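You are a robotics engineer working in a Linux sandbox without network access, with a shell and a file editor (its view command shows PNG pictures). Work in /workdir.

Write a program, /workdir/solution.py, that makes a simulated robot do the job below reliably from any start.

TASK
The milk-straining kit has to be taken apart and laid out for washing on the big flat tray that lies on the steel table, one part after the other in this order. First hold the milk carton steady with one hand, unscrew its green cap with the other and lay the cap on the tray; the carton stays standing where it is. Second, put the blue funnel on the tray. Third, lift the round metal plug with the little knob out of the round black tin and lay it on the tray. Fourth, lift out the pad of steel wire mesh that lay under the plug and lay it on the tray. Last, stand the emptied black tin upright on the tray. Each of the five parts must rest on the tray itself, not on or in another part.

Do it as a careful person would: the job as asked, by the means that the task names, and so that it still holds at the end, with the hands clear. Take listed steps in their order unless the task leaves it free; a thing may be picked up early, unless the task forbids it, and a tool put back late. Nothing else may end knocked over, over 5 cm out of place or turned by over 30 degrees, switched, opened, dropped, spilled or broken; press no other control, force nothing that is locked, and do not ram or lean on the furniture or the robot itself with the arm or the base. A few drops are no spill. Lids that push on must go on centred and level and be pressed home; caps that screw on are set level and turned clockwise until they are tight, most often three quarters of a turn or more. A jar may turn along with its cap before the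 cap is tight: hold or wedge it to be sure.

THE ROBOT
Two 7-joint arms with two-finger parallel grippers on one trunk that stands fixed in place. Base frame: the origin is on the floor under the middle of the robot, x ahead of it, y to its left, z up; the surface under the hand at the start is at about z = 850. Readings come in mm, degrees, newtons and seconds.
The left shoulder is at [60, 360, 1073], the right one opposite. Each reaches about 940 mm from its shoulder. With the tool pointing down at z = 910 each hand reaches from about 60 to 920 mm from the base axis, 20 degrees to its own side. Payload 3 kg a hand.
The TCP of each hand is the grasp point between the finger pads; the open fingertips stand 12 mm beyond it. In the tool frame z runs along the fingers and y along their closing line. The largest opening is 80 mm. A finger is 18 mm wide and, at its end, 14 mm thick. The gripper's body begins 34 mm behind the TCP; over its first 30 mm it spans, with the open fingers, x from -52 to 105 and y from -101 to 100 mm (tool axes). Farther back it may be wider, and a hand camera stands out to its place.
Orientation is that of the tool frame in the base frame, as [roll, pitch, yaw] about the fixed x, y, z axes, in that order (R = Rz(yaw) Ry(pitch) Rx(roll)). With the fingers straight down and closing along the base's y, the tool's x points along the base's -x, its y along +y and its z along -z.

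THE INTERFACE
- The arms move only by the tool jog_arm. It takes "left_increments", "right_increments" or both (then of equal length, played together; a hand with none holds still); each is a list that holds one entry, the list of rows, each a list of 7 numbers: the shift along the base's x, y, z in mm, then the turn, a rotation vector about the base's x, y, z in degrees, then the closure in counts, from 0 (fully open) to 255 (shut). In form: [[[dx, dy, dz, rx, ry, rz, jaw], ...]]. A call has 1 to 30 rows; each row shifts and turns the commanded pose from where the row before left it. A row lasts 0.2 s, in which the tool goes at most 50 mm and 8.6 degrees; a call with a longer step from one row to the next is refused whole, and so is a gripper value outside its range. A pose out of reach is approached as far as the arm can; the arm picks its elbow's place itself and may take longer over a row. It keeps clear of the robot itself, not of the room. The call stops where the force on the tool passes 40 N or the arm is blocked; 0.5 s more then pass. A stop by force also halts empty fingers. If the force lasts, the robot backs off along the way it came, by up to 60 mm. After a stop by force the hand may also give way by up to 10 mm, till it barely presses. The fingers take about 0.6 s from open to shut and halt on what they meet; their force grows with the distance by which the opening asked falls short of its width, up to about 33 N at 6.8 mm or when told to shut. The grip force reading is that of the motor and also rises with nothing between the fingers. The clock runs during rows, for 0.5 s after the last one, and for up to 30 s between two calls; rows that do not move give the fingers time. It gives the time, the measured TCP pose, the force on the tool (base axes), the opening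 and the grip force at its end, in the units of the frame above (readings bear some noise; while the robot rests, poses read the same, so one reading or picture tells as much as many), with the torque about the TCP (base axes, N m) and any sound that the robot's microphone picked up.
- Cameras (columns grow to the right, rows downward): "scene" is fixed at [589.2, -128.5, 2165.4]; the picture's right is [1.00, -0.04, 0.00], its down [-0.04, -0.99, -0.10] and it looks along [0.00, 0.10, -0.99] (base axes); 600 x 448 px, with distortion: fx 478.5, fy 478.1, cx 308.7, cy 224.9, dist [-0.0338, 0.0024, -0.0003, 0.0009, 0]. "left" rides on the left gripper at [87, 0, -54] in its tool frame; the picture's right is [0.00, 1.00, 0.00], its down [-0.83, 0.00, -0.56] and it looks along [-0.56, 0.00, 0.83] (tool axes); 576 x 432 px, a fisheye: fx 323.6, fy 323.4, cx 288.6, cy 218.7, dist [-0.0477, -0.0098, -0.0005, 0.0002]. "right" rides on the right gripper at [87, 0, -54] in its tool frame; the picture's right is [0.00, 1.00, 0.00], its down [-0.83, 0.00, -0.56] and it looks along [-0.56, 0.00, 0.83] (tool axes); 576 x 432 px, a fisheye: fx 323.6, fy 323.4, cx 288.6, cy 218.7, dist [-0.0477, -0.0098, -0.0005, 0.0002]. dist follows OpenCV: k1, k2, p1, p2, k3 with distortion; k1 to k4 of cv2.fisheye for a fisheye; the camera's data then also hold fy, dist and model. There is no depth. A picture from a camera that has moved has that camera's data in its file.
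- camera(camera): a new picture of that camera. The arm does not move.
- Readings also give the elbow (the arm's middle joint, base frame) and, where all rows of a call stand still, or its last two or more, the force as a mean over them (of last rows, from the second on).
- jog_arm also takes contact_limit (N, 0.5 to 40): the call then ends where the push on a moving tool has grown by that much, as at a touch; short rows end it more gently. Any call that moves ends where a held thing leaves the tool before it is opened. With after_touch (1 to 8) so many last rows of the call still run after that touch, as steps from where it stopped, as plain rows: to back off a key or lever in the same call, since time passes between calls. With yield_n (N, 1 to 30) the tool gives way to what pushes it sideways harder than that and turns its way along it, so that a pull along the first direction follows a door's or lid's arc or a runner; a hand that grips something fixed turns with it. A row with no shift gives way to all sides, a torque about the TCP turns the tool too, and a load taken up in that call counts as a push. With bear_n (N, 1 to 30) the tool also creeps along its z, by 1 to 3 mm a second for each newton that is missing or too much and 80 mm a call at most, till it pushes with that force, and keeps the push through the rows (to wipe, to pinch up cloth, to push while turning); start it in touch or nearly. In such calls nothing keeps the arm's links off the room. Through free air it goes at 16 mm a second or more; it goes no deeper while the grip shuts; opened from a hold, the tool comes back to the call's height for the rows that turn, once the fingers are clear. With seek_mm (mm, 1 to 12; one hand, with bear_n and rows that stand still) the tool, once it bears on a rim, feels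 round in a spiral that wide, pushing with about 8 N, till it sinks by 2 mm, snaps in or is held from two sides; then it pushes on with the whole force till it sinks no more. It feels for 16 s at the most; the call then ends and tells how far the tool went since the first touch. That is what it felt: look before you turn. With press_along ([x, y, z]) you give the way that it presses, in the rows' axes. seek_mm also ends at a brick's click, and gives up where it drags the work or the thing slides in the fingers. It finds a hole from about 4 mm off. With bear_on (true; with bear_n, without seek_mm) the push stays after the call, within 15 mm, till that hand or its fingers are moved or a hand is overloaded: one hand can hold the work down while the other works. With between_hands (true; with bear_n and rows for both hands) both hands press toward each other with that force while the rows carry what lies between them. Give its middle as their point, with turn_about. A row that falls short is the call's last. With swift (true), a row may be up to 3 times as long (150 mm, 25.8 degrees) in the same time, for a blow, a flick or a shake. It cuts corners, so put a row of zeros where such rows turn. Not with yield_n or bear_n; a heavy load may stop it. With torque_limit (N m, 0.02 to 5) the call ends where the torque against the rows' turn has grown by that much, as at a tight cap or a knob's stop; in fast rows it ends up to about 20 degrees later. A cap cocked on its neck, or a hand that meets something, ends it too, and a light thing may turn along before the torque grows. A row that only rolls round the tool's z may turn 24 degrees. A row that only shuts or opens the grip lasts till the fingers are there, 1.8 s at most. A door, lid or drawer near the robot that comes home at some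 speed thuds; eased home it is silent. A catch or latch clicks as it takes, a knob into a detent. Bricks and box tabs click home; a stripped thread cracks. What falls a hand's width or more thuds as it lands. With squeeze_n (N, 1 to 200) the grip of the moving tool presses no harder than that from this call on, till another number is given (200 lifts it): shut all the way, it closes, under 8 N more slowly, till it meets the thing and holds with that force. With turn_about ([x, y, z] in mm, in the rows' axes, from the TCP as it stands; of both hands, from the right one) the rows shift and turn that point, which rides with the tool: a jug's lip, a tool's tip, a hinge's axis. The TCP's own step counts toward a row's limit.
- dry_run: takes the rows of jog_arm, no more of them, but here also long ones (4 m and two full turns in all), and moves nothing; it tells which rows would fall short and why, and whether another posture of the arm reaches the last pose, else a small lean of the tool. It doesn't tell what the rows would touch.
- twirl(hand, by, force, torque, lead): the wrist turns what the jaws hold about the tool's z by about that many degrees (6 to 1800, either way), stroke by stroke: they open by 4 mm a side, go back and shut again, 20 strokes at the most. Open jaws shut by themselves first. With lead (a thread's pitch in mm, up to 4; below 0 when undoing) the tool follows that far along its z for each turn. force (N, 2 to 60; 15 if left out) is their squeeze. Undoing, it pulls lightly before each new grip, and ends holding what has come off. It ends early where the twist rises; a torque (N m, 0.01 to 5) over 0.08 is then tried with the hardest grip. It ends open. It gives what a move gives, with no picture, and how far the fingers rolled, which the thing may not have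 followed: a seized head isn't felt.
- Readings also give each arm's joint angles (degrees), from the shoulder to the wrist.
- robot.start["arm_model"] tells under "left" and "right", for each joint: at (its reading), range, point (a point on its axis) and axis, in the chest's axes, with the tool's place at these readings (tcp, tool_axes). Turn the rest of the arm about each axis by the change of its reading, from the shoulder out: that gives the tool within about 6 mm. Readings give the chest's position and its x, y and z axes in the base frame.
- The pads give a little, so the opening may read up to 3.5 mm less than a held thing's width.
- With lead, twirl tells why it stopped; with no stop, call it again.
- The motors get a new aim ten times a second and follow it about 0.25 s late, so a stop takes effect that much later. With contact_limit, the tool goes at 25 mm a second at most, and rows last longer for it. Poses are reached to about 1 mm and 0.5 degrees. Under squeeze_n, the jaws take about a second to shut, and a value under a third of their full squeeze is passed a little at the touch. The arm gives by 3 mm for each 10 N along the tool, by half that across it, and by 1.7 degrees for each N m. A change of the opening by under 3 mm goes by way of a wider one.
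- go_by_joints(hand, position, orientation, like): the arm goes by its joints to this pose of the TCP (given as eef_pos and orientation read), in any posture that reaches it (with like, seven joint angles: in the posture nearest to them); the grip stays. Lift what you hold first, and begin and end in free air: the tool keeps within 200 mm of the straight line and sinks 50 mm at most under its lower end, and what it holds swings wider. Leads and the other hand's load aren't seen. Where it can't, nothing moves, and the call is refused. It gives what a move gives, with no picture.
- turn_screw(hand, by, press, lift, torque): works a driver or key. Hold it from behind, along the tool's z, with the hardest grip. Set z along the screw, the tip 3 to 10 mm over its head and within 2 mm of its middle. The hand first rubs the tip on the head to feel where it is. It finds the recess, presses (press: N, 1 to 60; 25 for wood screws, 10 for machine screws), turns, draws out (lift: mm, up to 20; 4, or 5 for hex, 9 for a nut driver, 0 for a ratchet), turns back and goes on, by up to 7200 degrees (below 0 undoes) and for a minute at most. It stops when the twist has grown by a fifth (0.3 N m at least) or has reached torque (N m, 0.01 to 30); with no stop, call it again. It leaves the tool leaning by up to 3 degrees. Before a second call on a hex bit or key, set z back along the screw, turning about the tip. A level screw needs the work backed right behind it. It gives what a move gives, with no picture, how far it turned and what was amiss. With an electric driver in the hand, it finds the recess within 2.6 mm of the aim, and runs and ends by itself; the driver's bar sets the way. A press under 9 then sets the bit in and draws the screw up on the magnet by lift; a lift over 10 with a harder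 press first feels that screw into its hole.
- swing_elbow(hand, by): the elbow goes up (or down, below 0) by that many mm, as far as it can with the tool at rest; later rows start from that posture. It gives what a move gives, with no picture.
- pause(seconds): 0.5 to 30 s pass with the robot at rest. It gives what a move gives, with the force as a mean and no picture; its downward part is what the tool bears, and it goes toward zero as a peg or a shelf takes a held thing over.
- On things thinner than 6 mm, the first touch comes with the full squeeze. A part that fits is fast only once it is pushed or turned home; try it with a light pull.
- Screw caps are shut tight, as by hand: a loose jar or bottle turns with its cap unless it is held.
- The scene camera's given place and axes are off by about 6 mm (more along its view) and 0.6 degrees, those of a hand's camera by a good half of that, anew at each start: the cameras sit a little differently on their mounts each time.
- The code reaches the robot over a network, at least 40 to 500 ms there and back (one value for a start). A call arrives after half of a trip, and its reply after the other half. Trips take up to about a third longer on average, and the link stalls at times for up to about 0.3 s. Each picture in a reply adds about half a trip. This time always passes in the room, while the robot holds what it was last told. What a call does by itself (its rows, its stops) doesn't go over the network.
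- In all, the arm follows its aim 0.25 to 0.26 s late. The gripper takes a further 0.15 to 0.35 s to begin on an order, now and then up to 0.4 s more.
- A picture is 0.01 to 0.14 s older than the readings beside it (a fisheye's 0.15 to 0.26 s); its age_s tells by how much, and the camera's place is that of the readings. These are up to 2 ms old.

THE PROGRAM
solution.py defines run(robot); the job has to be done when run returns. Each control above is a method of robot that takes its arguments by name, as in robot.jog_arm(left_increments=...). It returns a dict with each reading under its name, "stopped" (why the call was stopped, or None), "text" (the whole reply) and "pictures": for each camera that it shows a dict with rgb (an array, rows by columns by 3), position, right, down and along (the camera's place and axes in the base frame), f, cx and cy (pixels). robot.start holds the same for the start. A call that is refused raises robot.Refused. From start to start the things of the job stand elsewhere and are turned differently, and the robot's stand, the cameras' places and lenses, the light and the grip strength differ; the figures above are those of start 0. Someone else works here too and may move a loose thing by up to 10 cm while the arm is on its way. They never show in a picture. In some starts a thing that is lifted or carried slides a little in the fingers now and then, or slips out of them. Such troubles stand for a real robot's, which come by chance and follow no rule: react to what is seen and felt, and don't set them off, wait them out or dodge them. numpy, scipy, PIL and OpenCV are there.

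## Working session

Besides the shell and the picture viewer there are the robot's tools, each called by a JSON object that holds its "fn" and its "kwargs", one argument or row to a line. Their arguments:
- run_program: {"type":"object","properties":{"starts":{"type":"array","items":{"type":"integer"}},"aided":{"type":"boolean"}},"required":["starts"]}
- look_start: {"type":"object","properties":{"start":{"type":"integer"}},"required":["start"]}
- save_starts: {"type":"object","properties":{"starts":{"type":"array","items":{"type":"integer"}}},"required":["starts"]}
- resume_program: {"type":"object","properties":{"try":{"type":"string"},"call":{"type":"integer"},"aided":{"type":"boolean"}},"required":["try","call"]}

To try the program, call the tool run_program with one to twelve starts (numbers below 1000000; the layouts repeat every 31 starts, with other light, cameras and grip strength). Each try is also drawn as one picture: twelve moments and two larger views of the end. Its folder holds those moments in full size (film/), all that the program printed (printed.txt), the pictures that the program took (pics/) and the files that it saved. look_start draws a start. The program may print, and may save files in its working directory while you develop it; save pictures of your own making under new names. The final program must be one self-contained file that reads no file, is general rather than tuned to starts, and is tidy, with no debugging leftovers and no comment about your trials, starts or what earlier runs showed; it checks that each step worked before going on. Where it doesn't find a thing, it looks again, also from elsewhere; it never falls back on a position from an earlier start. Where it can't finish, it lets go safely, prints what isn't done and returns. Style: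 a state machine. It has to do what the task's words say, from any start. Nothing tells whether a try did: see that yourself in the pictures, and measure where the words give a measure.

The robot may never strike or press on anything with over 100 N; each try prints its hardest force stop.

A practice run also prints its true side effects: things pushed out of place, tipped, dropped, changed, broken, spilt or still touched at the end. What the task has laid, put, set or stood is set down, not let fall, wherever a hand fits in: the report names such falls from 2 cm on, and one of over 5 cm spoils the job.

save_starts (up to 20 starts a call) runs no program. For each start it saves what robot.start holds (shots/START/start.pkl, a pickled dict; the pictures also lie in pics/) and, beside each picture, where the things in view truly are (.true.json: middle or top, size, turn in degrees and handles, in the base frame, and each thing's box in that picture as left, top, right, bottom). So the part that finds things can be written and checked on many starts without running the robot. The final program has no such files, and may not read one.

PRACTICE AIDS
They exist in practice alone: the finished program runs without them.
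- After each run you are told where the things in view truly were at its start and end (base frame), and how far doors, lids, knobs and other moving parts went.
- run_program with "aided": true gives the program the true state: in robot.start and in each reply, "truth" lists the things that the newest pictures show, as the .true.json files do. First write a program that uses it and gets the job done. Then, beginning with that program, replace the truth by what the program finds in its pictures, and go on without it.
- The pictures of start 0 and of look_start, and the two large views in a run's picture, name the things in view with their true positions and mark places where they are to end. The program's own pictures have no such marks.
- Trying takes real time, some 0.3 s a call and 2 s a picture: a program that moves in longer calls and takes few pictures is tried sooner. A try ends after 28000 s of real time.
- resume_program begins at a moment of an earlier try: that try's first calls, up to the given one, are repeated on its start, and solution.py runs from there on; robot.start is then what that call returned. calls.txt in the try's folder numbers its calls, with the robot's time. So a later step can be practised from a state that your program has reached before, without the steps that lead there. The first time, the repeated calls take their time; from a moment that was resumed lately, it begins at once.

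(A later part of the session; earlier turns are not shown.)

```bash
cd /workdir; D=$(ls -d runs/* | tail -1); cut -c1-190 $D/printed.txt | head -70
```

```text
STATE survey cap cpu 0
  1 t=2.7 jog10 l [ 329.6  231.2 1330.3] F [-0.2 -0.3  0.1] w 80.1 0.1 q [  7 -42  10 117   7 104  16]  
  2 t=5.7 jog12 r [ 329.5 -229.4 1330.9] F [-0.1 -0.2 -0.2] w 80.2 0.1 q [ 19 -41   4 117   3 104  22]  
     see tray 0.61 seen 1.00 [876.    2.2] z 850 yaw 14.5  err [4.  2.2] 0.5
     see carton 0.49 seen 1.00 [478.7  46.4] z 850 yaw 71.0  err [3.7 1.4] 0.0
     see funnel 0.63 seen 1.00 [ 366.5 -248.2] z 850 yaw 0.0  err [ 2.3 -4.2] 
     see tin 0.65 seen 1.00 [369.9 247.9] z 850 yaw 0.0  err [-0.1 -2.1] 
STATE reach_carton cap cpu 2
  5 t=12.0 jog12 l [ 380.7  520.3 1300.9] F [ 1.3 -0.2  0.3] w 80.1 0.0 q [ 10 -37 -23 116 -14  99 -41]  
  6 t=15.6 jog14 r [ 545.8   43.7 1170.8] F [ 0.   0.7 -0.4] w 80.2 0.0 q [ 25  26  15  68   5 101  41]  
     see carton 0.64 seen 1.00 [473.9  44.5] z 850 yaw 71.5  err [-1.1 -0.5] 0.5
     see funnel 0.58 seen 1.00 [ 361.8 -245.1] z 850 yaw 0.0  err [-2.4 -1.1] 
     see tin 0.63 seen 0.71 [372.2 246.8] z 850 yaw 0.0  err [ 2.2 -3.2] 
  8 t=20.6 jog19 r [ 379.4 -519.  1300.2] F [-0.2 -1.1 -0.4] w 80.2 0.1 q [  6 -37 -21 116 -12  98 -42]  
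  9 t=23.5 go_0 l [ 424.6  383.7 1239.9] F [-0.3  0.   0. ] w 80.1 0.1 q [  8 -27 -17 119  12 100 -65]  
  10 t=25.0 go_0 l [ 447.3  282.5 1200.9] F [ 1.1  0.5 -1.1] w 80.1 0.0 q [  6 -18 -12 121  33 101 -86]  
  11 t=26.4 go_0 l [ 471.4  184.1 1170. ] F [ 0.6 -0.6 -0.5] w 80.1 0.0 q [   5   -7   -6  124   58  102 -110]  
  12 t=27.8 go_0 l [ 501.7  128.1 1150.6] F [ 0.5 -0.6 -0.8] w 80.1 0.0 q [   7    2   -5  127   79  103 -130]  
  13 t=33.8 jog14 l [ 501.9  128.5 1021.4] F [0.1 0.5 0.7] w 80.1 0.1 q [   2   16    1  128   77   99 -145]  
STATE hold_carton cap cpu 6
  14 t=38.5 jog20 r [ 532.    79.  1170.5] F [-0.2 -0.6  0. ] w 80.2 0.0 q [ 32  34  17  54  -4 110  17]  
     see carton 0.59 seen 1.00 [474.3  44.1] z 850 yaw 71.5  err [-0.7 -0.9] 0.5
  16 t=40.0 jog2 l [ 502.2  126.8 1021.6] F [1.2 0.4 0.1] w 80.1 0.1 q [   2   16    1  128   77   99 -145]  
  17 t=45.2 jog23 l [ 481.9   65.3 1022.4] F [0.2 1.3 0.6] w 80.1 0.1 q [   6   14    5  130   83   93 -145]  
  18 t=46.8 jog1 l [ 481.7   65.4 1022.5] F [ 0.4  0.7 -0.2] w 60.0 23.4 q [   6   14    5  130   83   93 -145]  
STATE unscrew cap cpu 6
     see carton 0.59 seen 0.96 [474.1  43.9] z 850 yaw 71.5  err [-0.9 -1.1] 0.5
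  20 t=49.4 jog7 r [ 474.6   44.8 1112.9] F [-0.1  0.1 -0.2] w 56.1 0.0 q [ 27   4  18 107  -1  69  16]  
  21 t=50.6 jog3 r [ 474.3   44.5 1074.7] F [0.7 0.2 0.1] w 56.1 0.1 q [ 27   5  18 112  -2  63  16]  
  22 t=52.5 jog6 r [ 473.    42.6 1059.3] F [-0.9  0.4 -0.2] w 56.1 0.0 q [ 27   6  18 114  -2  61  17]  
   TRUTH moved cap [475.0, 45.0, 1051.0] -> [474.0, 45.0, 1059.0] yaw 91.0 tilt 1
  23 t=74.9 twi0 r [ 474.3   44.6 1067.7] F [-0.1  0.5 -0.5] w 26.2 32.4 q [  16    6   29  112   -3   62 -183] it has come off its thread and is still held ['fingers rolled: -380.0', 'strok
  24 t=76.5 jog5 r [ 474.9   45.5 1098.1] F [-0.5 -0.1 -1.2] w 26.2 33.0 q [  16    5   29  109   -2   66 -183]  
STATE place cap cpu 6
  25 t=82.1 jog21 r [ 679.2 -199.3  896.9] F [ 0.5 -1.1  1.1] w 26.2 32.7 q [   2   28   14  107   -9   46 -189]  
  26 t=86.0 jog20 r [ 679.7 -196.7  868.4] F [-0.7  0.1 -0.7] w 26.2 33.0 q [   2   32   14  106  -10   44 -188] stopped in row 16 (right hand): the force on the tool changed by as much as w
  27 t=87.2 jog6 r [ 679.7 -196.7  868.4] F [0.  0.1 0.5] w 26.2 32.6 q [   2   32   14  106  -10   44 -188] stopped in row 3 (right hand): the force on the tool changed by as much as was as
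  28 t=88.3 jog2 r [ 679.7 -195.6  868.6] F [-0.2 -0.1 -0.1] w 26.2 33.5 q [   2   32   14  107  -10   43 -188]  
  29 t=89.5 jog1 r [ 679.7 -195.6  868.6] F [0.  0.7 0.1] w 56.0 0.0 q [   2   32   14  107  -10   43 -188]  
  30 t=91.1 jog5 r [ 678.6 -196.7  927.7] F [ 0.3 -0.1 -0.8] w 56.0 0.0 q [   1   26   15  106   -9   49 -189]  
STATE confirm cap cpu 7
  31 t=92.3 jog1 r [ 678.7 -196.8  927.7] F [ 0.9 -0.2 -0.5] w 79.9 0.0 q [   1   26   15  106   -9   49 -189]  
     see cap 0.30 seen 1.00 [ 679.1 -195.5] z 854 yaw 0.0  err [-0.9 -0.5] 
STATE leave_carton funnel cpu 7
  33 t=93.8 jog1 l [ 481.5   65.3 1022.5] F [ 0.7 -0.5 -0.6] w 80.2 0.1 q [   6   14    5  130   83   94 -145]  
  34 t=96.0 jog8 l [ 502.3  127.7 1021. ] F [ 0.9 -0.3 -0.2] w 80.2 0.0 q [   1   16    1  128   77   99 -145]  
  35 t=102.6 jog30 r [ 382.  -519.1 1300.9] F [-0.8  0.1 -0.2] w 79.9 0.0 q [-31 -33   3 116   2  97 -59]  
  36 t=103.8 jog3 r [ 380.5 -520.3 1300.9] F [ 0.2 -0.2 -0.8] w 79.9 0.1 q [-31 -33   3 116   2  97 -59]  
  37 t=105.7 jog6 l [ 502.1  127.  1152.4] F [-0.5  0.2  0.8] w 80.2 0.0 q [   0    2    2  127   79  103 -130]  
  38 t=107.1 go_0 l [ 487.3  216.2 1173.1] F [-0.2  0.   0. ] w 80.2 0.1 q [  -4   -8   -2  124   58  100 -110]  
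  39 t=108.4 go_0 l [ 471.1  306.1 1194.3] F [0.1 0.8 0.8] w 80.2 0.0 q [-12 -16   0 122  40  99 -93]  
  40 t=109.7 go_0 l [ 434.9  425.6 1239.7] F [-0.9  0.6  0.1] w 80.2 0.0 q [-20 -25   0 119  18  98 -73]  
  41 t=111.1 go_0 l [ 379.7  520.4 1300. ] F [-0.4 -0.5 -0.3] w 80.2 0.1 q [-25 -33  -1 117   0  96 -56]  
STATE pick funnel cpu 8
  42 t=114.9 jog13 r [ 415.3 -206.4 1121.3] F [ 0.2 -0.8 -0.1] w 79.9 0.0 q [-23 -26  41 128  10  89 -24]  
     see carton 0.12 seen 0.59 [378.6  -5.5] z 850 yaw 88.5  err [-96.4 -50.5] 16.5
     see tin 0.45 seen 0.48 [377.5 227.9] z 850 yaw 0.0  err [  7.5 -22.1] 
     see funnel 0.63 seen 1.00 [ 363.2 -245.1] z 850 yaw 0.0  err [-1.  -1.1] 
  44 t=118.2 jog10 r [ 364.  -244.6 1003.2] F [ 0.   0.1 -0.7] w 79.9 0.1 q [-13 -43  36 162  27  58 -37]  
     see funnel 0.55 seen 1.00 [ 362.9 -244.8] z 850 yaw 0.0  err [-1.3 -0.8] 
  46 t=120.1 jog5 r [ 363.1 -244.5  990.3] F [-1.2  0.3  0.4] w 59.9 0.0 q [-13 -41  36 163  28  56 -36]  
  47 t=122.9 jog11 r [ 361.4 -245.7  951.5] F [0.5 0.4 0.1] w 59.9 0.0 q [-13 -36  39 166  30  47 -37]  
  48 t=125.3 jog1 r [ 361.4 -245.8  951.5] F [-0.6 -0.7  0.2] w 16.5 23.8 q [-13 -36  39 166  30  47 -37]  
  49 t=126.8 jog4 r [ 361.9 -245.3  976.6] F [ 0.  -0.5  0. ] w 16.5 24.1 q [-13 -40  38 164  29  53 -37]  
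STATE place funnel cpu 9
  50 t=133.1 jog25 r [ 793.7 -119.5  984.9] F [ 0.4  0.5 -0.2] w 16.5 24.2 q [  0  54  35  56 -28  78  -5]  
  51 t=137.1 jog20 r [ 795.5 -119.   955.9] F [-0.1  0.3  0.2] w 16.5 24.5 q [  0  55  34  57 -28  75  -4] stopped in row 17 (right hand): the force on the tool changed by as much as was ask
  52 t=138.4 jog6 r [ 794.7 -119.3  955.7] F [-0.3 -0.4  0.3] w 16.5 24.0 q [  0  55  34  58 -28  74  -4] stopped in row 4 (right hand): the force on the tool changed by as much as was asked
  53 t=139.4 jog2 r [ 795.7 -118.8  955.7] F [-1.1  0.   0.1] w 16.5 23.8 q [  0  55  34  58 -28  74  -4]  
  54 t=140.7 jog1 r [ 795.8 -118.9  955.9] F [ 0.2 -0.3  0.6] w 46.5 0.1 q [  0  55  34  58 -28  74  -4]  
```

```bash
cd /workdir && wc -l src/*.py dev/hook.py && cat src/a_head.py src/b_arm.py
```

```text
   86 src/a_head.py
  147 src/b_arm.py
  270 src/c_see.py
  272 src/d_plan.py
  131 src/e_body.py
  302 src/f_job.py
   56 dev/hook.py
 1264 total
"""Take the milk-straining kit apart and lay it out on the baking tray.

Lengths are in mm, angles in degrees, places in the base frame.  The file holds, in this order:
the sizes of the things, the model of the arms, the picture work, the planning, the motions,
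and the state machine that does the job.
"""
from collections import namedtuple
from dataclasses import dataclass

import cv2
import numpy as np
from scipy import ndimage
from scipy.spatial.transform import Rotation

HANDS = ("left", "right")
OTHER = {"left": "right", "right": "left"}
SIDE = {"left": -1, "right": 1}

TABLE = 850.0
FLOOR = TABLE + 4            # the inside of the tray, and of the tin
CLUTTER = TABLE + 82         # other kitchenware on the table is taken to be this high
TRAY_HALF = np.array([300.0, 200.0])
TRAY_TOP = TABLE + 20
CARTON_HALF = np.array([45.0, 30.5])
CARTON_SHOULDER = TABLE + 188
COLLAR = TABLE + 194         # the white ring under the cap
CAP_TOP = TABLE + 206
TIN_WALL = 100.0             # radius of the middle of the tin's wall

# Outlines of the round parts as they stand: (radius, height over the foot).
PROFILE = {
    "cap": [(13.5, 0), (13.5, 11)],
    "funnel": [(57.5, 0), (57.5, 8), (8.5, 70), (6, 125)],
    "plug": [(34, 1), (33, 4), (5, 10), (9, 21), (5, 27)],
    "pad": [(22, 2), (35, 11), (36, 18), (34, 25), (20, 33)],
    "tin": [(97, 0), (103, 75)],
}
PARTS = tuple(PROFILE)


class Trouble(Exception):
    """A step did not work."""


@dataclass
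class Thing:
    """Where a thing is: the middle of its foot, the height it rests on, and its turn."""
    xy: np.ndarray
    z: float = TABLE
    yaw: float = 0.0
    lying: bool = False


def turn(axis, angle):
    return Rotation.from_euler(axis, angle, degrees=True).as_matrix()


def heading(angle):
    """The level unit vector(s) at this angle from the base's x."""
    return np.stack([np.cos(np.radians(angle)), np.sin(np.radians(angle))], -1)


def bearing(vector):
    vector = np.asarray(vector)
    return np.degrees(np.arctan2(vector[..., 1], vector[..., 0]))


def wrap(angle, period=360):
    return (angle + period / 2) % period - period / 2


def norm(vector):
    return np.linalg.norm(vector, axis=-1)


def local(xy, thing):
    """Level places in a thing's own axes."""
    return (np.asarray(xy) - thing.xy) @ turn("z", thing.yaw)[:2, :2]


def tool_axes(pose):
    """The tool's axes for poses (x, y, z, yaw, tilt, roll); zero angles point it straight down."""
    angles = np.asarray(pose, float)[..., 3:]
    return Rotation.from_euler("ZYX", angles, degrees=True).as_matrix() @ np.diag([-1.0, 1, -1])


# ---------------------------------------------------------------------------- the arms

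CAMERA_AT = np.array([87.0, 0, -54])
CAMERA_AXES = np.array([[0, 1, 0], [-0.827, 0, -0.562], [-0.562, 0, 0.827]])

# The hand as balls (x, y, z, radius) in the tool's axes: fingers, body, block, camera, flange.
HAND_BALLS = np.array(
    [(0, s * y, z, r) for s in (-1, 1) for y, z, r in ((7, 2, 10), (47, 2, 10), (53, -20, 13))]
    + [(0, y, z, 25) for y in np.linspace(-79, 79, 7) for z in (-57, -90)]
    + [(-38, 0, -55, 18), (-38, 0, -72, 18), (92, 0, -66, 21), (55, 0, -84, 12)]
    + [(0, s * 65, -133, 25) for s in (-1, 1)]
    + [(0, 0, z, 46) for z in (-140, -180, -220)])


def hand_balls(tcp, axes, balls=HAND_BALLS):
    """Balls that ride on the tool, placed for each of the poses."""
    centres = np.einsum("nij,kj->nki", axes, balls[:, :3]) + tcp[:, None]
    return np.concatenate([centres, np.broadcast_to(balls[:, 3:], centres.shape[:2] + (1,))], -1)


class Arm:
    """Kinematics and bulk of one arm; every method takes many postures at once."""

    def __init__(self, start, hand):
        model = start["arm_model"][hand]
        chest, origin = np.array(start["chest axes"]).T, np.array(start["chest position"])
        self.side = SIDE[hand]
        self.at = np.array(model["at"])
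        self.low, self.high = np.array(model["range"]).T
        self.points = np.array(model["point"]) @ chest.T + origin
        self.axes = np.array(model["axis"]) @ chest.T
        self.axes /= norm(self.axes)[:, None]
        self.tcp = chest @ model["tcp"] + origin
        self.tool = Rotation.from_matrix(chest @ np.array(model["tool_axes"]).T).as_matrix()
        self.shoulder = self.points[0, :2]

    def forward(self, q):
        """The tool's place and axes, and a point and the direction of each joint."""
        q = np.atleast_2d(q)
        rot, shift = np.tile(np.eye(3), (len(q), 1, 1)), np.zeros((len(q), 3))
        points, axes = [], []
        for i in range(7):
            point, axis = rot @ self.points[i] + shift, rot @ self.axes[i]
            step = Rotation.from_rotvec(axis * np.radians(q[:, i:i + 1] - self.at[i])).as_matrix()
            rot, shift = step @ rot, np.einsum("nij,nj->ni", step, shift - point) + point
            points.append(point)
            axes.append(axis)
        return rot @ self.tcp + shift, rot @ self.tool, np.stack(points, 1), np.stack(axes, 1)

    def inverse(self, tcp, axes, seed, rounds=24):
        """Postures near the seeds, and how far each keeps off the joints' ends (-99: no solution)."""
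        q = np.clip(np.atleast_2d(seed), self.low + 1, self.high - 1)
        for i in range(rounds + 1):
            at, rot, points, joints = self.forward(q)
            twist = Rotation.from_matrix(axes @ rot.transpose(0, 2, 1)).as_rotvec()
            error = np.concatenate([(tcp - at) / 300, twist], 1)
            if i == rounds:
                break
            jac_t = np.concatenate([np.cross(joints, at[:, None] - points) / 300, joints], 2)
            jac = jac_t.transpose(0, 2, 1)
            solve = jac_t @ np.linalg.inv(jac @ jac_t + 2e-3 * np.eye(6))
            ease = np.clip(self.low + 20 - q, 0, 20) - np.clip(q - self.high + 20, 0, 20)
            ease *= 0.004 * (i < rounds - 6)
            step = np.einsum("nij,nj->ni", solve, error - np.einsum("nij,nj->ni", jac, ease)) + ease
            step *= np.minimum(1, 0.4 / (np.abs(step).max(1, keepdims=True) + 1e-9))
            q = np.clip(q + np.degrees(step), self.low + 1, self.high - 1)
        slack = np.minimum(q - self.low, self.high - q).min(1)
        return q, np.where(norm(error) < 0.006, slack, -99)

    def upright(self, poses):
        """The elbow-up postures for poses with the fingers more or less down, as inverse gives."""
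        poses = np.atleast_2d(poses)
        out = poses[:, :2] - self.shoulder
        seed = np.zeros((len(poses), 7))
        seed[:, 0] = self.side * bearing(out)
        seed[:, 1] = np.interp(norm(out), [300, 800], [-30, 50])
        seed[:, 3] = np.interp(norm(out), [300, 800], [160, 50])
        seed[:, 5] = 180 - seed[:, 1] - seed[:, 3]
        seed[:, 6] = seed[:, 0] - self.side * poses[:, 3]
        q, slack = self.inverse(poses[:, :3], tool_axes(poses), seed)
        twisted = np.minimum(seed[:, 6] - self.low[6], self.high[6] - seed[:, 6])
        return q, np.where(np.abs(q[:, 2]) < 35, np.minimum(slack, twisted), -99)

    def links(self, q):
        """Balls round the arm from the shoulder to the wrist."""
        _, _, points, axes = self.forward(q)
        shoulder, upper, elbow, wrist = (points[:, i] for i in (0, 2, 3, 4))
        along = axes[:, 4] * np.sign(np.sum(axes[:, 4] * (wrist - elbow), 1))[:, None]
        bulge = self.side * axes[:, 5]
        balls = [(shoulder + (upper - shoulder) * t, 68) for t in (0, 0.3, 0.6, 0.85)]
        balls += [(elbow + axes[:, 3] * d, 64) for d in (-50, 50)]
        balls += [(wrist - along * d + bulge * b, r) for d, b, r in (
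            (330, 0, 64), (265, 0, 62), (205, 15, 60), (150, 60, 45), (100, 78, 42), (50, 85, 45),
            (0, 80, 54), (0, 0, 58))]
        balls.append((wrist + (points[:, 6] - wrist) * 0.3, 52))
        return np.stack([np.c_[c, np.full(len(c), r)] for c, r in balls], 1)

    def bulk(self, q):
        """Balls round the arm and its hand."""
        tcp, axes, _, _ = self.forward(q)
        return np.concatenate([self.links(q), hand_balls(tcp, axes)], 1)


# ---------------------------------------------------------------------------- clearance

def blocks(things):
    """The things as upright blocks with round corners: x, y, yaw, half sizes, radius, top."""
    rows = []
    for name, thing in things.items():
        if name == "tray":
            rows.append([*thing.xy, thing.yaw, *TRAY_HALF, 0, TRAY_TOP])
        elif name == "carton":
            rows.append([*thing.xy, thing.yaw, *CARTON_HALF, 0, CAP_TOP - 12])
            rows.append([*thing.xy, 0, 0, 0, 15, CAP_TOP])
        elif name == "funnel" and thing.lying:
            rows.append([*thing.xy, thing.yaw, 25, 0, 62, thing.z + 110])
        elif name == "funnel":
            rows += [[*thing.xy, 0, 0, 0, r, thing.z + top]
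                     for r, top in ((78, 5), (58, 20), (44, 40), (28, 62), (10, 125))]
        else:
            radius, top = np.max(PROFILE[name], 0)
            rows.append([*thing.xy, 0, 0, 0, radius, thing.z + top])
    return np.array(rows).reshape(-1, 7)


def level_gap(balls, solids):
    """The level distance from each ball's centre to each block (below 0 over it)."""
    dx, dy = balls[..., 0, None] - solids[:, 0], balls[..., 1, None] - solids[:, 1]
    cos, sin = heading(solids[:, 2]).T
    u, v = np.abs(dx * cos + dy * sin) - solids[:, 3], np.abs(dy * cos - dx * sin) - solids[:, 4]
    return (np.hypot(np.maximum(u, 0), np.maximum(v, 0)) + np.minimum(np.maximum(u, v), 0)
            - solids[:, 5])


def gap(balls, solids):
    """For each set of balls, the least free distance to the blocks."""
    side, up = level_gap(balls, solids), balls[..., 2, None] - solids[:, 6]
    free = np.hypot(np.maximum(side, 0), np.maximum(up, 0)) + np.minimum(np.maximum(side, up), 0)
    return (free - balls[..., 3, None]).min((-1, -2), initial=999)


def apart(balls, others):
    """For each set of balls, the least free distance to one other set."""
    free = norm(balls[..., None, :3] - others[:, :3]) - balls[..., 3, None] - others[:, 3]
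    return free.min((-1, -2))
```

```bash
cd /workdir && cat src/c_see.py
```

```text
# ---------------------------------------------------------------------------- pictures

Fit = namedtuple("Fit", "score seen thing")
NO_FIT = Fit(0.0, 0.0, None)

# The outline of an open finger's black pad, as the camera sees it on the tool's plane x = 9.
PAD_OUTLINE = np.array([(40.6, -14.3), (49.2, -5.8), (49.2, 9.7), (39.6, 9.7), (37.1, 5.7),
                        (34.1, 1.7), (33.1, -3.3), (33.1, -14.3)])
WORK_AREA = (np.array([720.0, -80.0]), 620)     # middle and half width of what is searched


def lens(picture, points):
    """Pixels of points that are given in the axes of the picture's fisheye camera."""
    radius = np.hypot(points[..., 0], points[..., 1]) + 1e-9
    angle = np.arctan2(radius, points[..., 2])
    scale = angle * np.polyval([*picture["dist"][::-1], 1], angle ** 2) / radius
    return np.stack([picture["f"] * points[..., 0] * scale + picture["cx"],
                     picture["fy"] * points[..., 1] * scale + picture["cy"]], -1).astype(np.float32)


def sample(image, pixels):
    return cv2.remap(image, pixels[..., 0], pixels[..., 1], cv2.INTER_LINEAR)


def blur(image, sigma):
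    return cv2.GaussianBlur(image.astype(np.float32), (0, 0), sigma)


def square(half, step):
    """The offsets of a square grid; columns run along x and rows along y."""
    ticks = np.arange(-round(half / step), round(half / step) + 1) * step
    return np.stack(np.meshgrid(ticks, ticks), -1)


def drawn(outlines, half, step):
    """Convex outlines (point sets round the origin), filled in on such a grid."""
    n = round(half / step)
    image = np.zeros((2 * n + 1, 2 * n + 1), np.uint8)
    for points in outlines:
        hull = cv2.convexHull(np.round((points / step + n) * 16).astype(np.int32))
        cv2.fillConvexPoly(image, hull, 255, shift=4)
    return image / np.float32(255)


def slopes(image, sigma):
    smooth = blur(image, sigma)
    return cv2.Sobel(smooth, -1, 1, 0, scale=1 / 8) + 1j * cv2.Sobel(smooth, -1, 0, 1, scale=1 / 8)


def edges(image, valid, sigma, contrast):
    """Edge directions as complex numbers whose size nears 1 where the step passes the contrast."""
    slope = slopes(image, sigma) * sigma * 2.5
    usable = blur(valid, sigma) > 0.97
    return slope / np.sqrt(np.abs(slope) ** 2 + contrast ** 2) * usable, usable


def agreement(field, kernel):
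    """How well a kernel of edge directions agrees with a field of them, at every shift."""
    return sum(cv2.matchTemplate(np.float32(part(field)), np.float32(part(kernel)), cv2.TM_CCORR)
               for part in (np.real, np.imag)) / np.abs(kernel).sum()


def doubled(field):
    """Edge directions regardless of which side is the brighter."""
    return field ** 2 / (np.abs(field) + 1e-6)


def peak(scores):
    """The best score, its cell, and its offset from the middle in fractions of cells."""
    row, col = np.unravel_index(scores.argmax(), scores.shape)
    offset = np.array([col, row]) - (np.array(scores.shape[::-1]) - 1) / 2
    for i, (line, at) in enumerate(((scores[row], col), (scores[:, col], row))):
        if 0 < at < len(line) - 1:
            a, b, c = line[at - 1:at + 2]
            offset[i] += 0.5 * (a - c) / min(a - 2 * b + c, -1e-9)
    return float(scores[row, col]), (row, col), offset


def mount_error(picture):
    """How far the camera sits off its given place (tool axes), judged by the open fingers."""
    grid, rays, spots = square(26, 0.25), [], []
    middle = np.array([42.0, -2.0])
    kernel = slopes(drawn([PAD_OUTLINE - middle], 15, 0.25), 1.5)
    for side in (-1, 1):
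        plane = np.dstack([np.full(grid.shape[:2], 9), (grid + middle) * [side, 1]])
        patch = sample(picture["rgb"], lens(picture, (plane - CAMERA_AT) @ CAMERA_AXES.T))
        dark = -np.log(patch.mean(2) + 8)
        score, _, offset = peak(agreement(edges(dark, np.ones_like(dark), 2, 0.4)[0], kernel))
        if score < 0.4:
            return None
        rays.append(np.r_[9, (middle + offset * 0.25) * [side, 1]] - CAMERA_AT)
        spots.append(np.r_[9, middle * [side, 1]])
    across = [np.eye(3) - np.outer(ray, ray) / (ray @ ray) for ray in rays]
    return np.linalg.solve(sum(across), sum(a @ s for a, s in zip(across, spots))) - CAMERA_AT


class View:
    """A hand camera's picture, with what the robot itself hides in it."""

    def __init__(self, picture, error, gains, opening, hiding):
        self.picture, self.hiding = picture, hiding
        self.axes = np.array([picture["right"], picture["down"], picture["along"]])
        self.eye = picture["position"] + self.axes.T @ CAMERA_AXES @ error
        self.rgb = picture["rgb"].astype(np.float32) * np.float32(gains)
        free = np.zeros(self.rgb.shape[:2], np.uint8)
        cv2.circle(free, (round(picture["cx"]), round(picture["cy"])), round(picture["f"] * 0.99), 1, -1)

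        def pixels(points):
            seen = (np.array(points, float) - CAMERA_AT - error) @ CAMERA_AXES.T
            return np.round(lens(picture, seen)).astype(np.int32)

        for side in (-1, 1):
            for section in (((-1, 12), (16, 12), (-1, -7), (16, -7)),
                            ((7, -4), (16, -4), (5, -36), (29, -20), (29, -36))):
                finger = [(x, side * (opening / 2 + y), z) for y, z in section for x in (-11, 11)]
                cv2.fillConvexPoly(free, cv2.convexHull(pixels(finger)), 0)
        body = pixels([(18, y, -31) for y in np.linspace(-160, 160, 17)])
        cv2.fillPoly(free, [np.r_[body, [[999, 999], [-999, 999]]].astype(np.int32)], 0)
        self.free = free.astype(np.float32)

    def flat(self, xy, z, half, step):
        """The picture laid on the level z round xy: colours, and where they can be used."""
        grid = square(half, step)
        rays = np.dstack([grid + xy, np.full(grid.shape[:2], z)]) - self.eye
        pixels = lens(self.picture, rays @ self.axes.T)
        valid = sample(self.free, pixels) > 0.99
        rays = np.float32(rays / norm(rays)[..., None])
        for ball in self.hiding:
            to = ball[:3] - self.eye
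            valid &= rays @ np.float32(to) < np.sqrt(max(to @ to - ball[3] ** 2, 0))
        return sample(self.rgb, pixels), valid

    def cast(self, points, z):
        """Where points appear on the level z."""
        return self.eye[:2] + (points[:, :2] - self.eye[:2]) * (
            (self.eye[2] - z) / np.maximum(self.eye[2] - points[:, 2:], 1))


def grey_gains(view):
    """Gains that make the steel in front of the robot grey."""
    rgb, valid = view.flat(np.array([750, 0]), TABLE, 300, 6)
    colours = rgb[valid] + 1
    return np.median(colours.mean(1, keepdims=True) / colours, 0)


def greenness(rgb):
    return (rgb[..., 1] - np.maximum(rgb[..., 0], rgb[..., 2])) / (rgb[..., 1] + 8)


def blueness(rgb):
    return (rgb[..., 2] - rgb[..., :2].mean(-1)) / (rgb[..., 2] + 8)


def brownness(rgb):
    red, green, blue = np.moveaxis(rgb, -1, 0)
    return (red - blue) / (red + 8) * (green > blue) * (red > 1.2 * green)


def lightness(rgb):
    return np.log(rgb.mean(-1) + 8)


def darkness(rgb):
    return -lightness(rgb)


def hulls(name, thing):
    """The thing as convex pieces, each a set of points."""
    if name == "carton":
        (a, b), top = CARTON_HALF, CARTON_SHOULDER - TABLE
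        corners = [(u * a, v * (b - 1), top - drop) for u in (-1, 1) for v in (-1, 1) for drop in (0, 12)]
        pieces = [np.array(corners + [(-a, 0, top - 28), (a, 0, top - 28)])]
    else:
        ring = heading(np.arange(0, 360, 10))
        rings = [np.c_[ring * r, np.full(len(ring), h)] for r, h in PROFILE[name]]
        pieces = [np.r_[a, b] for a, b in zip(rings, rings[1:])]
    return [piece @ turn("z", thing.yaw).T + [*thing.xy, thing.z] for piece in pieces]


# How each thing stands out: (feature, its step at the outline, height of the outline, half size).
LOOKS = {
    "carton": (greenness, 0.25, CARTON_SHOULDER - TABLE, 75),
    "cap": (greenness, 0.25, 8, 25),
    "funnel": (blueness, 0.25, 8, 110),
    "plug": (lightness, 0.8, 3, 45),
    "pad": (darkness, 0.4, 18, 50),
    "tin": (darkness, 0.4, 75, 150),
}


def fit(view, name, guess, reach, turns=(0,)):
    """The place near the guess, and the turn among those given, where the outline fits best."""
    feature, contrast, height, size = LOOKS[name]
    level = guess.z + height
    step = max(norm(np.r_[guess.xy, level] - view.eye) / 330, (size + reach) / 140)
    rgb, valid = view.flat(guess.xy, level, size + reach, step)
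    field, usable = edges(feature(rgb), valid, 1.3, contrast)
    best = NO_FIT
    for angle in turns:
        thing = Thing(guess.xy, guess.z, guess.yaw + angle, guess.lying)
        outlines = [view.cast(piece, level) - guess.xy for piece in hulls(name, thing)]
        kernel = slopes(drawn(outlines, size, step), 0.8)
        score, (row, col), offset = peak(agreement(field, kernel))
        if score > best.score:
            weight = np.abs(kernel)
            seen = (usable[row:row + len(weight), col:col + len(weight)] * weight).sum() / weight.sum()
            thing.xy = guess.xy + offset * step
            best = Fit(score, seen, thing)
    return best


def refine(view, name, guess, reach):
    """Fit from coarse to fine; the score is that of the part of the outline in view."""
    if name == "carton":
        passes = [(reach, range(-90, 90, 6)), (10, range(-6, 7, 2)), (4, np.arange(-2, 2.1, 0.5))]
    else:
        passes = [(reach, (0,)), (10, (0,)), (4, (0,))]
    for reach, turns in passes:
        found = fit(view, name, guess, reach, turns)
        if found.seen < 0.3:
            return NO_FIT
        guess = found.thing
    return Fit(found.score / max(found.seen, 0.6), found.seen, guess)


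# The colours by which things are found from afar: (feature, its least value, least area).
PATCHES = {"carton": (greenness, 0.2, 2500), "funnel": (blueness, 0.3, 2500),
           "tin": (brownness, 0.22, 2500), "cap": (greenness, 0.2, 200)}


def search(view, name):
    """The best fit at any patch of the thing's colour."""
    feature, least, area = PATCHES[name]
    level = TABLE + (4 if name == "tin" else LOOKS[name][2])
    rgb, valid = view.flat(WORK_AREA[0], level, WORK_AREA[1], 4)
    labels, count = ndimage.label(ndimage.binary_closing((feature(blur(rgb, 1)) > least) & valid))
    sizes = np.bincount(labels.ravel(), minlength=count + 1)[1:] * 16
    places = square(WORK_AREA[1], 4) + WORK_AREA[0]
    fits = [refine(view, name, Thing(places[labels == i + 1].mean(0)), 70)
            for i in np.argsort(-sizes)[:4] if sizes[i] > area]
    return max(fits, key=lambda found: found.score, default=NO_FIT)


def fit_tray(views, middle, reach, yaws, step):
    """Where the tray's rim fits best on the straight edges of all the views."""
    size = norm(TRAY_HALF) + 10
    field, weight = 0, 0
    for view in views:
        rgb, valid = view.flat(middle, TRAY_TOP - 4, size + reach, step / 2)
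        directions, usable = edges(lightness(rgb), valid, 1.2, 0.06)
        field, weight = field + doubled(directions), weight + usable
    field = field / np.maximum(weight, 1)
    field = (blur(field.real, 1.5) + 1j * blur(field.imag, 1.5))[::2, ::2]
    corners = (TRAY_HALF - 4) * [(1, 1), (1, -1), (-1, -1), (-1, 1)]
    best = NO_FIT
    for yaw in yaws:
        kernel = doubled(slopes(drawn([corners @ turn("z", yaw)[:2, :2].T], size, step), 0.9))
        score, _, offset = peak(agreement(field, kernel))
        if score > best.score:
            best = Fit(score, 1.0, Thing(middle + offset * step, TABLE, yaw))
    return best


def search_tray(views):
    rough = fit_tray(views, np.array([850.0, -80.0]), 320, range(0, 180, 2), 6)
    if rough.thing is None:
        return NO_FIT
    return fit_tray(views, rough.thing.xy, 16, rough.thing.yaw + np.arange(-2, 2.1, 0.5), 4)
```

```bash
cd /workdir && cat src/d_plan.py
```

```text
# ---------------------------------------------------------------------------- planning

Hold = namedtuple("Hold", "score hand tcp axes back joints")

# Ways to hold the carton from the side that stay under the hand that turns the cap:
# (slope of the fingers, height of the TCP, depth of the TCP in the carton, camera on top).
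HOLD_STYLES = [(0, TABLE + 172, 22, False), (5, TABLE + 170, 22, False), (10, TABLE + 164, 20, False),
               (18, TABLE + 155, 17, False), (25, TABLE + 145, 14, False),
               (0, TABLE + 120, 22, True), (8, TABLE + 112, 16, True)]
HOLD_ENTRIES = [(65, 0), (48, 0), (60, 30), (55, 55)]     # it comes in from so far back and up
CAP_GRIP = CAP_TOP + 2
TRAVEL = CAP_TOP + 55        # at this height an empty hand passes over everything
REACH = 790                  # level distance from the shoulder at which a hand can still set down


def side_axes(direction, slope, camera_up):
    frame = turn("z", direction) @ turn("y", slope)
    z, x = frame[:, 0], frame[:, 2] * (1 if camera_up else -1)
    return np.stack([x, np.cross(z, x), z], 1)


def plan_holds(arms, things, hands=HANDS):
    """All ways to hold the carton while the other hand is on the cap, the roomiest first."""
    carton = things["carton"]
    solids = blocks({n: t for n, t in things.items() if n not in ("carton", "cap")})
    carton_block = blocks({"carton": carton})
    random = np.random.default_rng(0)
    holds = []
    for hand in hands:
        arm, turner = arms[hand], arms[OTHER[hand]]
        yaw = bearing(carton.xy - turner.shoulder)
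        q_cap, cap_slack = turner.upright([[*carton.xy, CAP_GRIP + up, yaw, 0, 0] for up in (0, 70)])
        if cap_slack.min() < 3:
            continue
        sweep = [(*(carton.xy + 80 * heading(a)), CAP_GRIP + up, 30)
                 for a in range(0, 360, 30) for up in (62, 110, 160)]
        taken = np.concatenate([*turner.links(q_cap), sweep, [(*carton.xy, CAP_GRIP + 220, 50)]])
        for direction in (carton.yaw, carton.yaw + 180):
            for slope, height, depth, camera_up in HOLD_STYLES:
                axes = side_axes(direction, slope, camera_up)
                tcp = np.r_[carton.xy - (CARTON_HALF[0] - depth) * heading(direction), height]
                backs = [tcp + np.r_[-far * heading(direction), up] for far, up in HOLD_ENTRIES]
                rooms = [gap(hand_balls(np.linspace(tcp, back, 4), np.array([axes] * 4)), solids).min()
                         for back in backs]
                entry = np.argmax(np.minimum(rooms, 27) - 1.5 * np.arange(len(rooms)))
                back = backs[entry]
                seeds = random.uniform([-60, -50, -50, 70, -160, -20, -200],
                                       [90, 60, 50, 165, 160, 170, 110], (40, 7))
                q, slack = arm.inverse(tcp, axes, seeds, 40)
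                q, slack = q[slack > 4], slack[slack > 4]
                if not len(q):
                    continue
                q_back, slack_back = arm.inverse(back, axes, q)
                q_up, slack_up = arm.inverse(np.r_[back[:2], TRAVEL + 40], axes, q_back)
                links = np.concatenate([arm.links(q), arm.links(q_back)], 1)
                score = np.min([
                    np.minimum(np.minimum(slack, slack_back), slack_up + 3) * 2.5,
                    apart(links, taken) * 0.8,
                    gap(links, np.concatenate([solids, carton_block])),
                    (links[..., 2] - links[..., 3]).min(1) - CLUTTER + 15,
                    np.full(len(q), min(rooms[entry] * 1.5, 40) - entry)], 0)
                elbow = arm.forward(q)[2][:, 3, 2]
                score += 0.03 * (elbow - 1390) - 0.04 * np.abs(q[:, 2]) - 8 * camera_up
                best = score.argmax()
                holds.append(Hold(score[best], hand, tcp, axes, back, q_back[best]))
    return sorted(holds, key=lambda hold: -hold.score)


def yaws_for(arm, xy):
    """The turns of the tool that are worth trying over a place."""
    return bearing(xy - arm.shoulder) + arm.side * np.arange(-105, 200, 15)


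def room(arm, poses, solids, other, load=None):
    """How much room the arm has at each pose, from its joints' ends, the things and the other arm."""
    q, slack = arm.upright(poses)
    balls = arm.bulk(q)
    if load is not None:
        balls = np.concatenate([balls, hand_balls(poses[:, :3], tool_axes(poses), load)], 1)
    return np.min([slack * 4, gap(balls, solids), apart(balls, other) - 10], 0)


def plan_look(arm, target, height, now, solids, other):
    """A pose whose camera looks at the target from that height, from straight above if it can."""
    poses, costs = [], []
    for lean, tilt in ((0, 18), (0, 30), (16, 0), (30, 0)):
        for yaw in yaws_for(arm, target[:2]):
            for up in (0, 50, 100):
                angles = [yaw, tilt, 0]
                back = (height + up - target[2]) * np.tan(np.radians(lean))
                eye = np.r_[target[:2] - back * heading(yaw), height + up]
                poses.append(np.r_[eye - tool_axes(np.r_[eye, angles]) @ CAMERA_AT, angles])
                costs.append(lean * 0.7 + tilt * 0.1 + up * 0.1 + abs(yaw - now[3]) * 0.04)
    poses = np.array(poses)
    rooms = room(arm, poses, solids, other)
    best = np.argmax(np.minimum(rooms, 35) - costs - 100 * (rooms < 10))
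    return poses[best] if rooms[best] >= 10 else None


def lift_needed(balls, solids, tray):
    """By how much each set of balls has to rise to pass over the things and the clutter."""
    side = level_gap(balls, solids)
    margin = np.where(solids[:, 6] > CLUTTER, 30, 18)
    over = np.where(side < balls[..., 3, None] + margin, solids[:, 6], TABLE).max(-1)
    on_tray = (np.abs(local(balls[..., :2], tray)) + balls[..., 3, None] < TRAY_HALF).all(-1)
    over = np.where(on_tray, over, np.maximum(over, CLUTTER))
    return (over + 14 - balls[..., 2] + balls[..., 3]).max(-1)


def plan_path(arm, start, goal, things, other, load=None):
    """Poses from start to goal: an empty hand passes over everything, a load is carried low."""
    solids, count = blocks(things), 22
    line = goal[:2] - start[:2]
    across = heading(bearing(line) + 90)
    bends = [(0.5, 0)] + [(t, d * s) for t in (0.3, 0.7) for d in (70, 150, 240) for s in (-1, 1)]
    best, best_cost = None, np.inf
    for t, aside in bends:
        corners = np.array([start[:2], start[:2] + line * t + across * aside, goal[:2]])
        gone = np.r_[0, np.cumsum(norm(np.diff(corners, axis=0)) + 1e-3)]
        path = np.linspace(start, goal, count)
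        for i in (0, 1):
            path[:, i] = np.interp(np.linspace(0, gone[-1], count), gone, corners[:, i])
        path[:, 2] = np.maximum(path[:, 2], TRAVEL) if load is None else min(start[2], goal[2])
        for _ in range(2):
            balls = arm.bulk(arm.upright(path)[0])
            if load is not None:
                balls = np.concatenate([balls, hand_balls(path[:, :3], tool_axes(path), load)], 1)
            path[:, 2] += np.maximum(lift_needed(balls, solids, things["tray"]), 0)
        z = np.r_[start[2], ndimage.maximum_filter1d(path[:, 2], 3), goal[2]]
        if load is not None:
            z = np.minimum(np.maximum.accumulate(z), np.maximum.accumulate(z[::-1])[::-1])
        path[:, 2] = z[1:-1]
        path = np.array([start, *path, goal])
        q, slack = arm.upright(path[1:])
        free = apart(arm.bulk(q), other)
        cost = norm(np.diff(path[:, :3], axis=0)).sum() + 3 * path[:, 2].mean()
        cost += 15 * max(35 - free[2:].min(), 0) + 15 * max(6 - slack.min(), 0)
        if slack.min() > 1.2 and free.min() > min(12, free[0] - 1) and cost < best_cost:
            best, best_cost = path, cost
            if load is None and aside == 0 and free.min() > 35:
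                break
    return best


def plan_swing(arm, start, goal, solids, other):
    """Postures that lead from one to another by the joints, clear of the things and the other arm."""
    random = np.random.default_rng(0)
    best, best_score = None, 15
    for spread in [0] + [25] * 40:
        via = np.clip((start + goal) / 2 + random.normal(0, 1, 7) * spread, arm.low + 5, arm.high - 5)
        way = np.r_[np.linspace(start, via, 12), np.linspace(via, goal, 12)]
        balls = arm.bulk(way)
        own = apart(balls[:, -len(HAND_BALLS):], np.array([(*arm.shoulder, z, 80) for z in (900, 1073)]))
        height = (balls[:, 4:, 2] - balls[:, 4:, 3]).min() - CLUTTER
        score = min(gap(balls, solids).min(), apart(balls, other).min(), own.min(), height, 60)
        score -= spread * 0.5
        if score > best_score:
            best, best_score = way[[6, 12, 18, 23]], score
    return best


# How each part is gripped: height of the TCP over its foot, opening on the way down,
# squeeze, and the least and greatest opening that mean it is held.
Grip = namedtuple("Grip", "height opening squeeze least most")
GRIPS = {"cap": Grip(14, 56, 25, 20, 31), "funnel": Grip(102, 60, 25, 9, 24),
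         "plug": Grip(23, 50, 30, 12, 24), "pad": Grip(17, 80, 5, 35, 74),
         "tin": Grip(50, 44, 200, 1.5, 12)}


def underside(opening):
    """Points of the hand (tool axes) that would meet the tin first."""
    half = opening / 2
    points = [(17, y, -34) for y in np.linspace(0, 92, 24)] + [(17, 97, -37), (20, 101, -45)]
    points += [(9, half + 14, 12), (9, half + 14, -4), (10, half + 26, -22)]
    points += [(-x, y, z) for x, y, z in points]
    points += [(-53, 18, -43), (74, 13, -63), (93, 13, -49), (111, 13, -71)]
    return np.array(points + [(x, -y, z) for x, y, z in points])


def inside(thing, tin):
    return norm(thing.xy - tin.xy) < TIN_WALL


def plan_grasp(arm, part, things, now, other):
    """The best pose to grip a part, and its score; below 0 there is none."""
    thing, grip, tin = things[part], GRIPS[part], things["tin"]
    yaws = yaws_for(arm, thing.xy)
    height = thing.z + grip.height
    beside = {n: t for n, t in things.items() if n not in (part, "tray")}
    if part == "tin":
        poses = np.array([[*(thing.xy + side * TIN_WALL * heading(yaw + 90)), height, yaw, 0, 0]
                          for yaw in yaws for side in (-1, 1)])
        costs = 0.02 * norm(poses[:, :2] - arm.shoulder)
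    elif inside(thing, tin):
        beside = {n: t for n, t in beside.items() if not inside(t, tin)}
        poses = np.array([[*thing.xy, height, yaw, 0, roll] for yaw in yaws for roll in (0, -10, 10)])
        points = np.einsum("nij,kj->nki", tool_axes(poses), underside(grip.opening))
        walled = norm(points[..., :2] + thing.xy - tin.xy) > TIN_WALL - 4
        lowest = np.where(walled, tin.z + 76, FLOOR + 2) - points[..., 2]
        poses[:, 2] = np.maximum(height, lowest.max(1))
        costs = 2 * (poses[:, 2] - height + grip.opening / 2 * np.sin(np.radians(np.abs(poses[:, 5]))))
    else:
        poses = np.array([[*thing.xy, max(height, thing.z + 14), yaw, 0, 0] for yaw in yaws])
        costs = np.zeros(len(poses))
    solids = blocks(beside)
    rooms = np.minimum(room(arm, poses, solids, other), room(arm, poses + [0, 0, 80, 0, 0, 0], solids, other))
    scores = np.minimum(rooms, 40) - (costs - costs.min()) - 0.03 * np.abs(poses[:, 3] - now[3])
    best = np.argmax(scores - 1000 * (rooms < 6))
    return poses[best], max(scores[best], 0) if rooms[best] >= 6 else -1


def load_balls(part, foot, pose):
    """Balls round the foot of a held part, in the tool's axes."""
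    radius = 78 if part == "funnel" else np.max(PROFILE[part], 0)[0]
    ring = heading(np.arange(0, 360, 20 if radius > 50 else 60)) * max(radius - 10, 0)
    points = np.c_[np.r_[ring, ring[::2] / 2], np.full(len(ring) * 3 // 2, 10)] + foot
    return np.c_[(points - pose[:3]) @ tool_axes(pose), np.full(len(points), 10)]


# The radius that each part claims on the tray, with room for the fingers.
CLAIM = {"cap": 25, "funnel": 78, "plug": 42, "pad": 55, "tin": 108}


def plan_layout(arms, things, hands, barred):
    """A spot on the tray for each part in hands (part: the hands that can bring it), and the cost.

    The first part keeps off the barred spots; parts that are not listed stay where they are.
    """
    tray = things["tray"]
    grid = square(TRAY_HALF[0], 12).reshape(-1, 2)
    grid = grid[(np.abs(grid) < TRAY_HALF - 30).all(1)]
    spots = grid @ turn("z", tray.yaw)[:2, :2].T + tray.xy

    def squeeze(slack):
        return np.exp(np.clip(-slack / 12, -20, 12))

    def crowding(part, name, xy):
        need = CLAIM[part] + CLAIM.get(name, 120) + 22 * ("funnel" in (part, name))
        return squeeze(norm(spots - xy) - need)

    alone = {}
    for part, able in hands.items():
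        far = np.min([norm(spots - arms[hand].shoulder) for hand in able], 0) - 95 * (part == "tin")
        alone[part] = squeeze((TRAY_HALF - np.abs(grid)).min(1) - 16 - CLAIM[part])
        alone[part] += squeeze((REACH - far) * 2 + 12) + far / 1500
        for name, thing in things.items():
            if name not in hands and name != "tray":
                alone[part] += crowding(part, name, thing.xy)
    for spot in barred:
        alone[next(iter(hands))] += 1e4 * (norm(spots - spot) < 35)
    random = np.random.default_rng(0)
    best, best_cost = None, np.inf
    for _ in range(40):
        chosen = {}
        for part in list(random.permutation(list(hands))) * 5:
            costs = alone[part] + sum(crowding(part, name, spots[i])
                                      for name, i in chosen.items() if name != part)
            chosen[part] = np.argmin(costs if part in chosen else costs * random.uniform(1, 6, len(costs)))
        cost = sum(alone[part][i] + sum(crowding(part, name, spots[j])[i] / 2
                                        for name, j in chosen.items() if name != part)
                   for part, i in chosen.items())
        if cost < best_cost:
            best, best_cost = chosen, cost
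    return {part: spots[i] for part, i in best.items()}, best_cost


def able_hands(arms, thing):
    """The hands that can be expected to reach a thing that stands on the table."""
    able = [hand for hand in HANDS if 300 < norm(thing.xy - arms[hand].shoulder) < 760]
    return able or list(HANDS)
```

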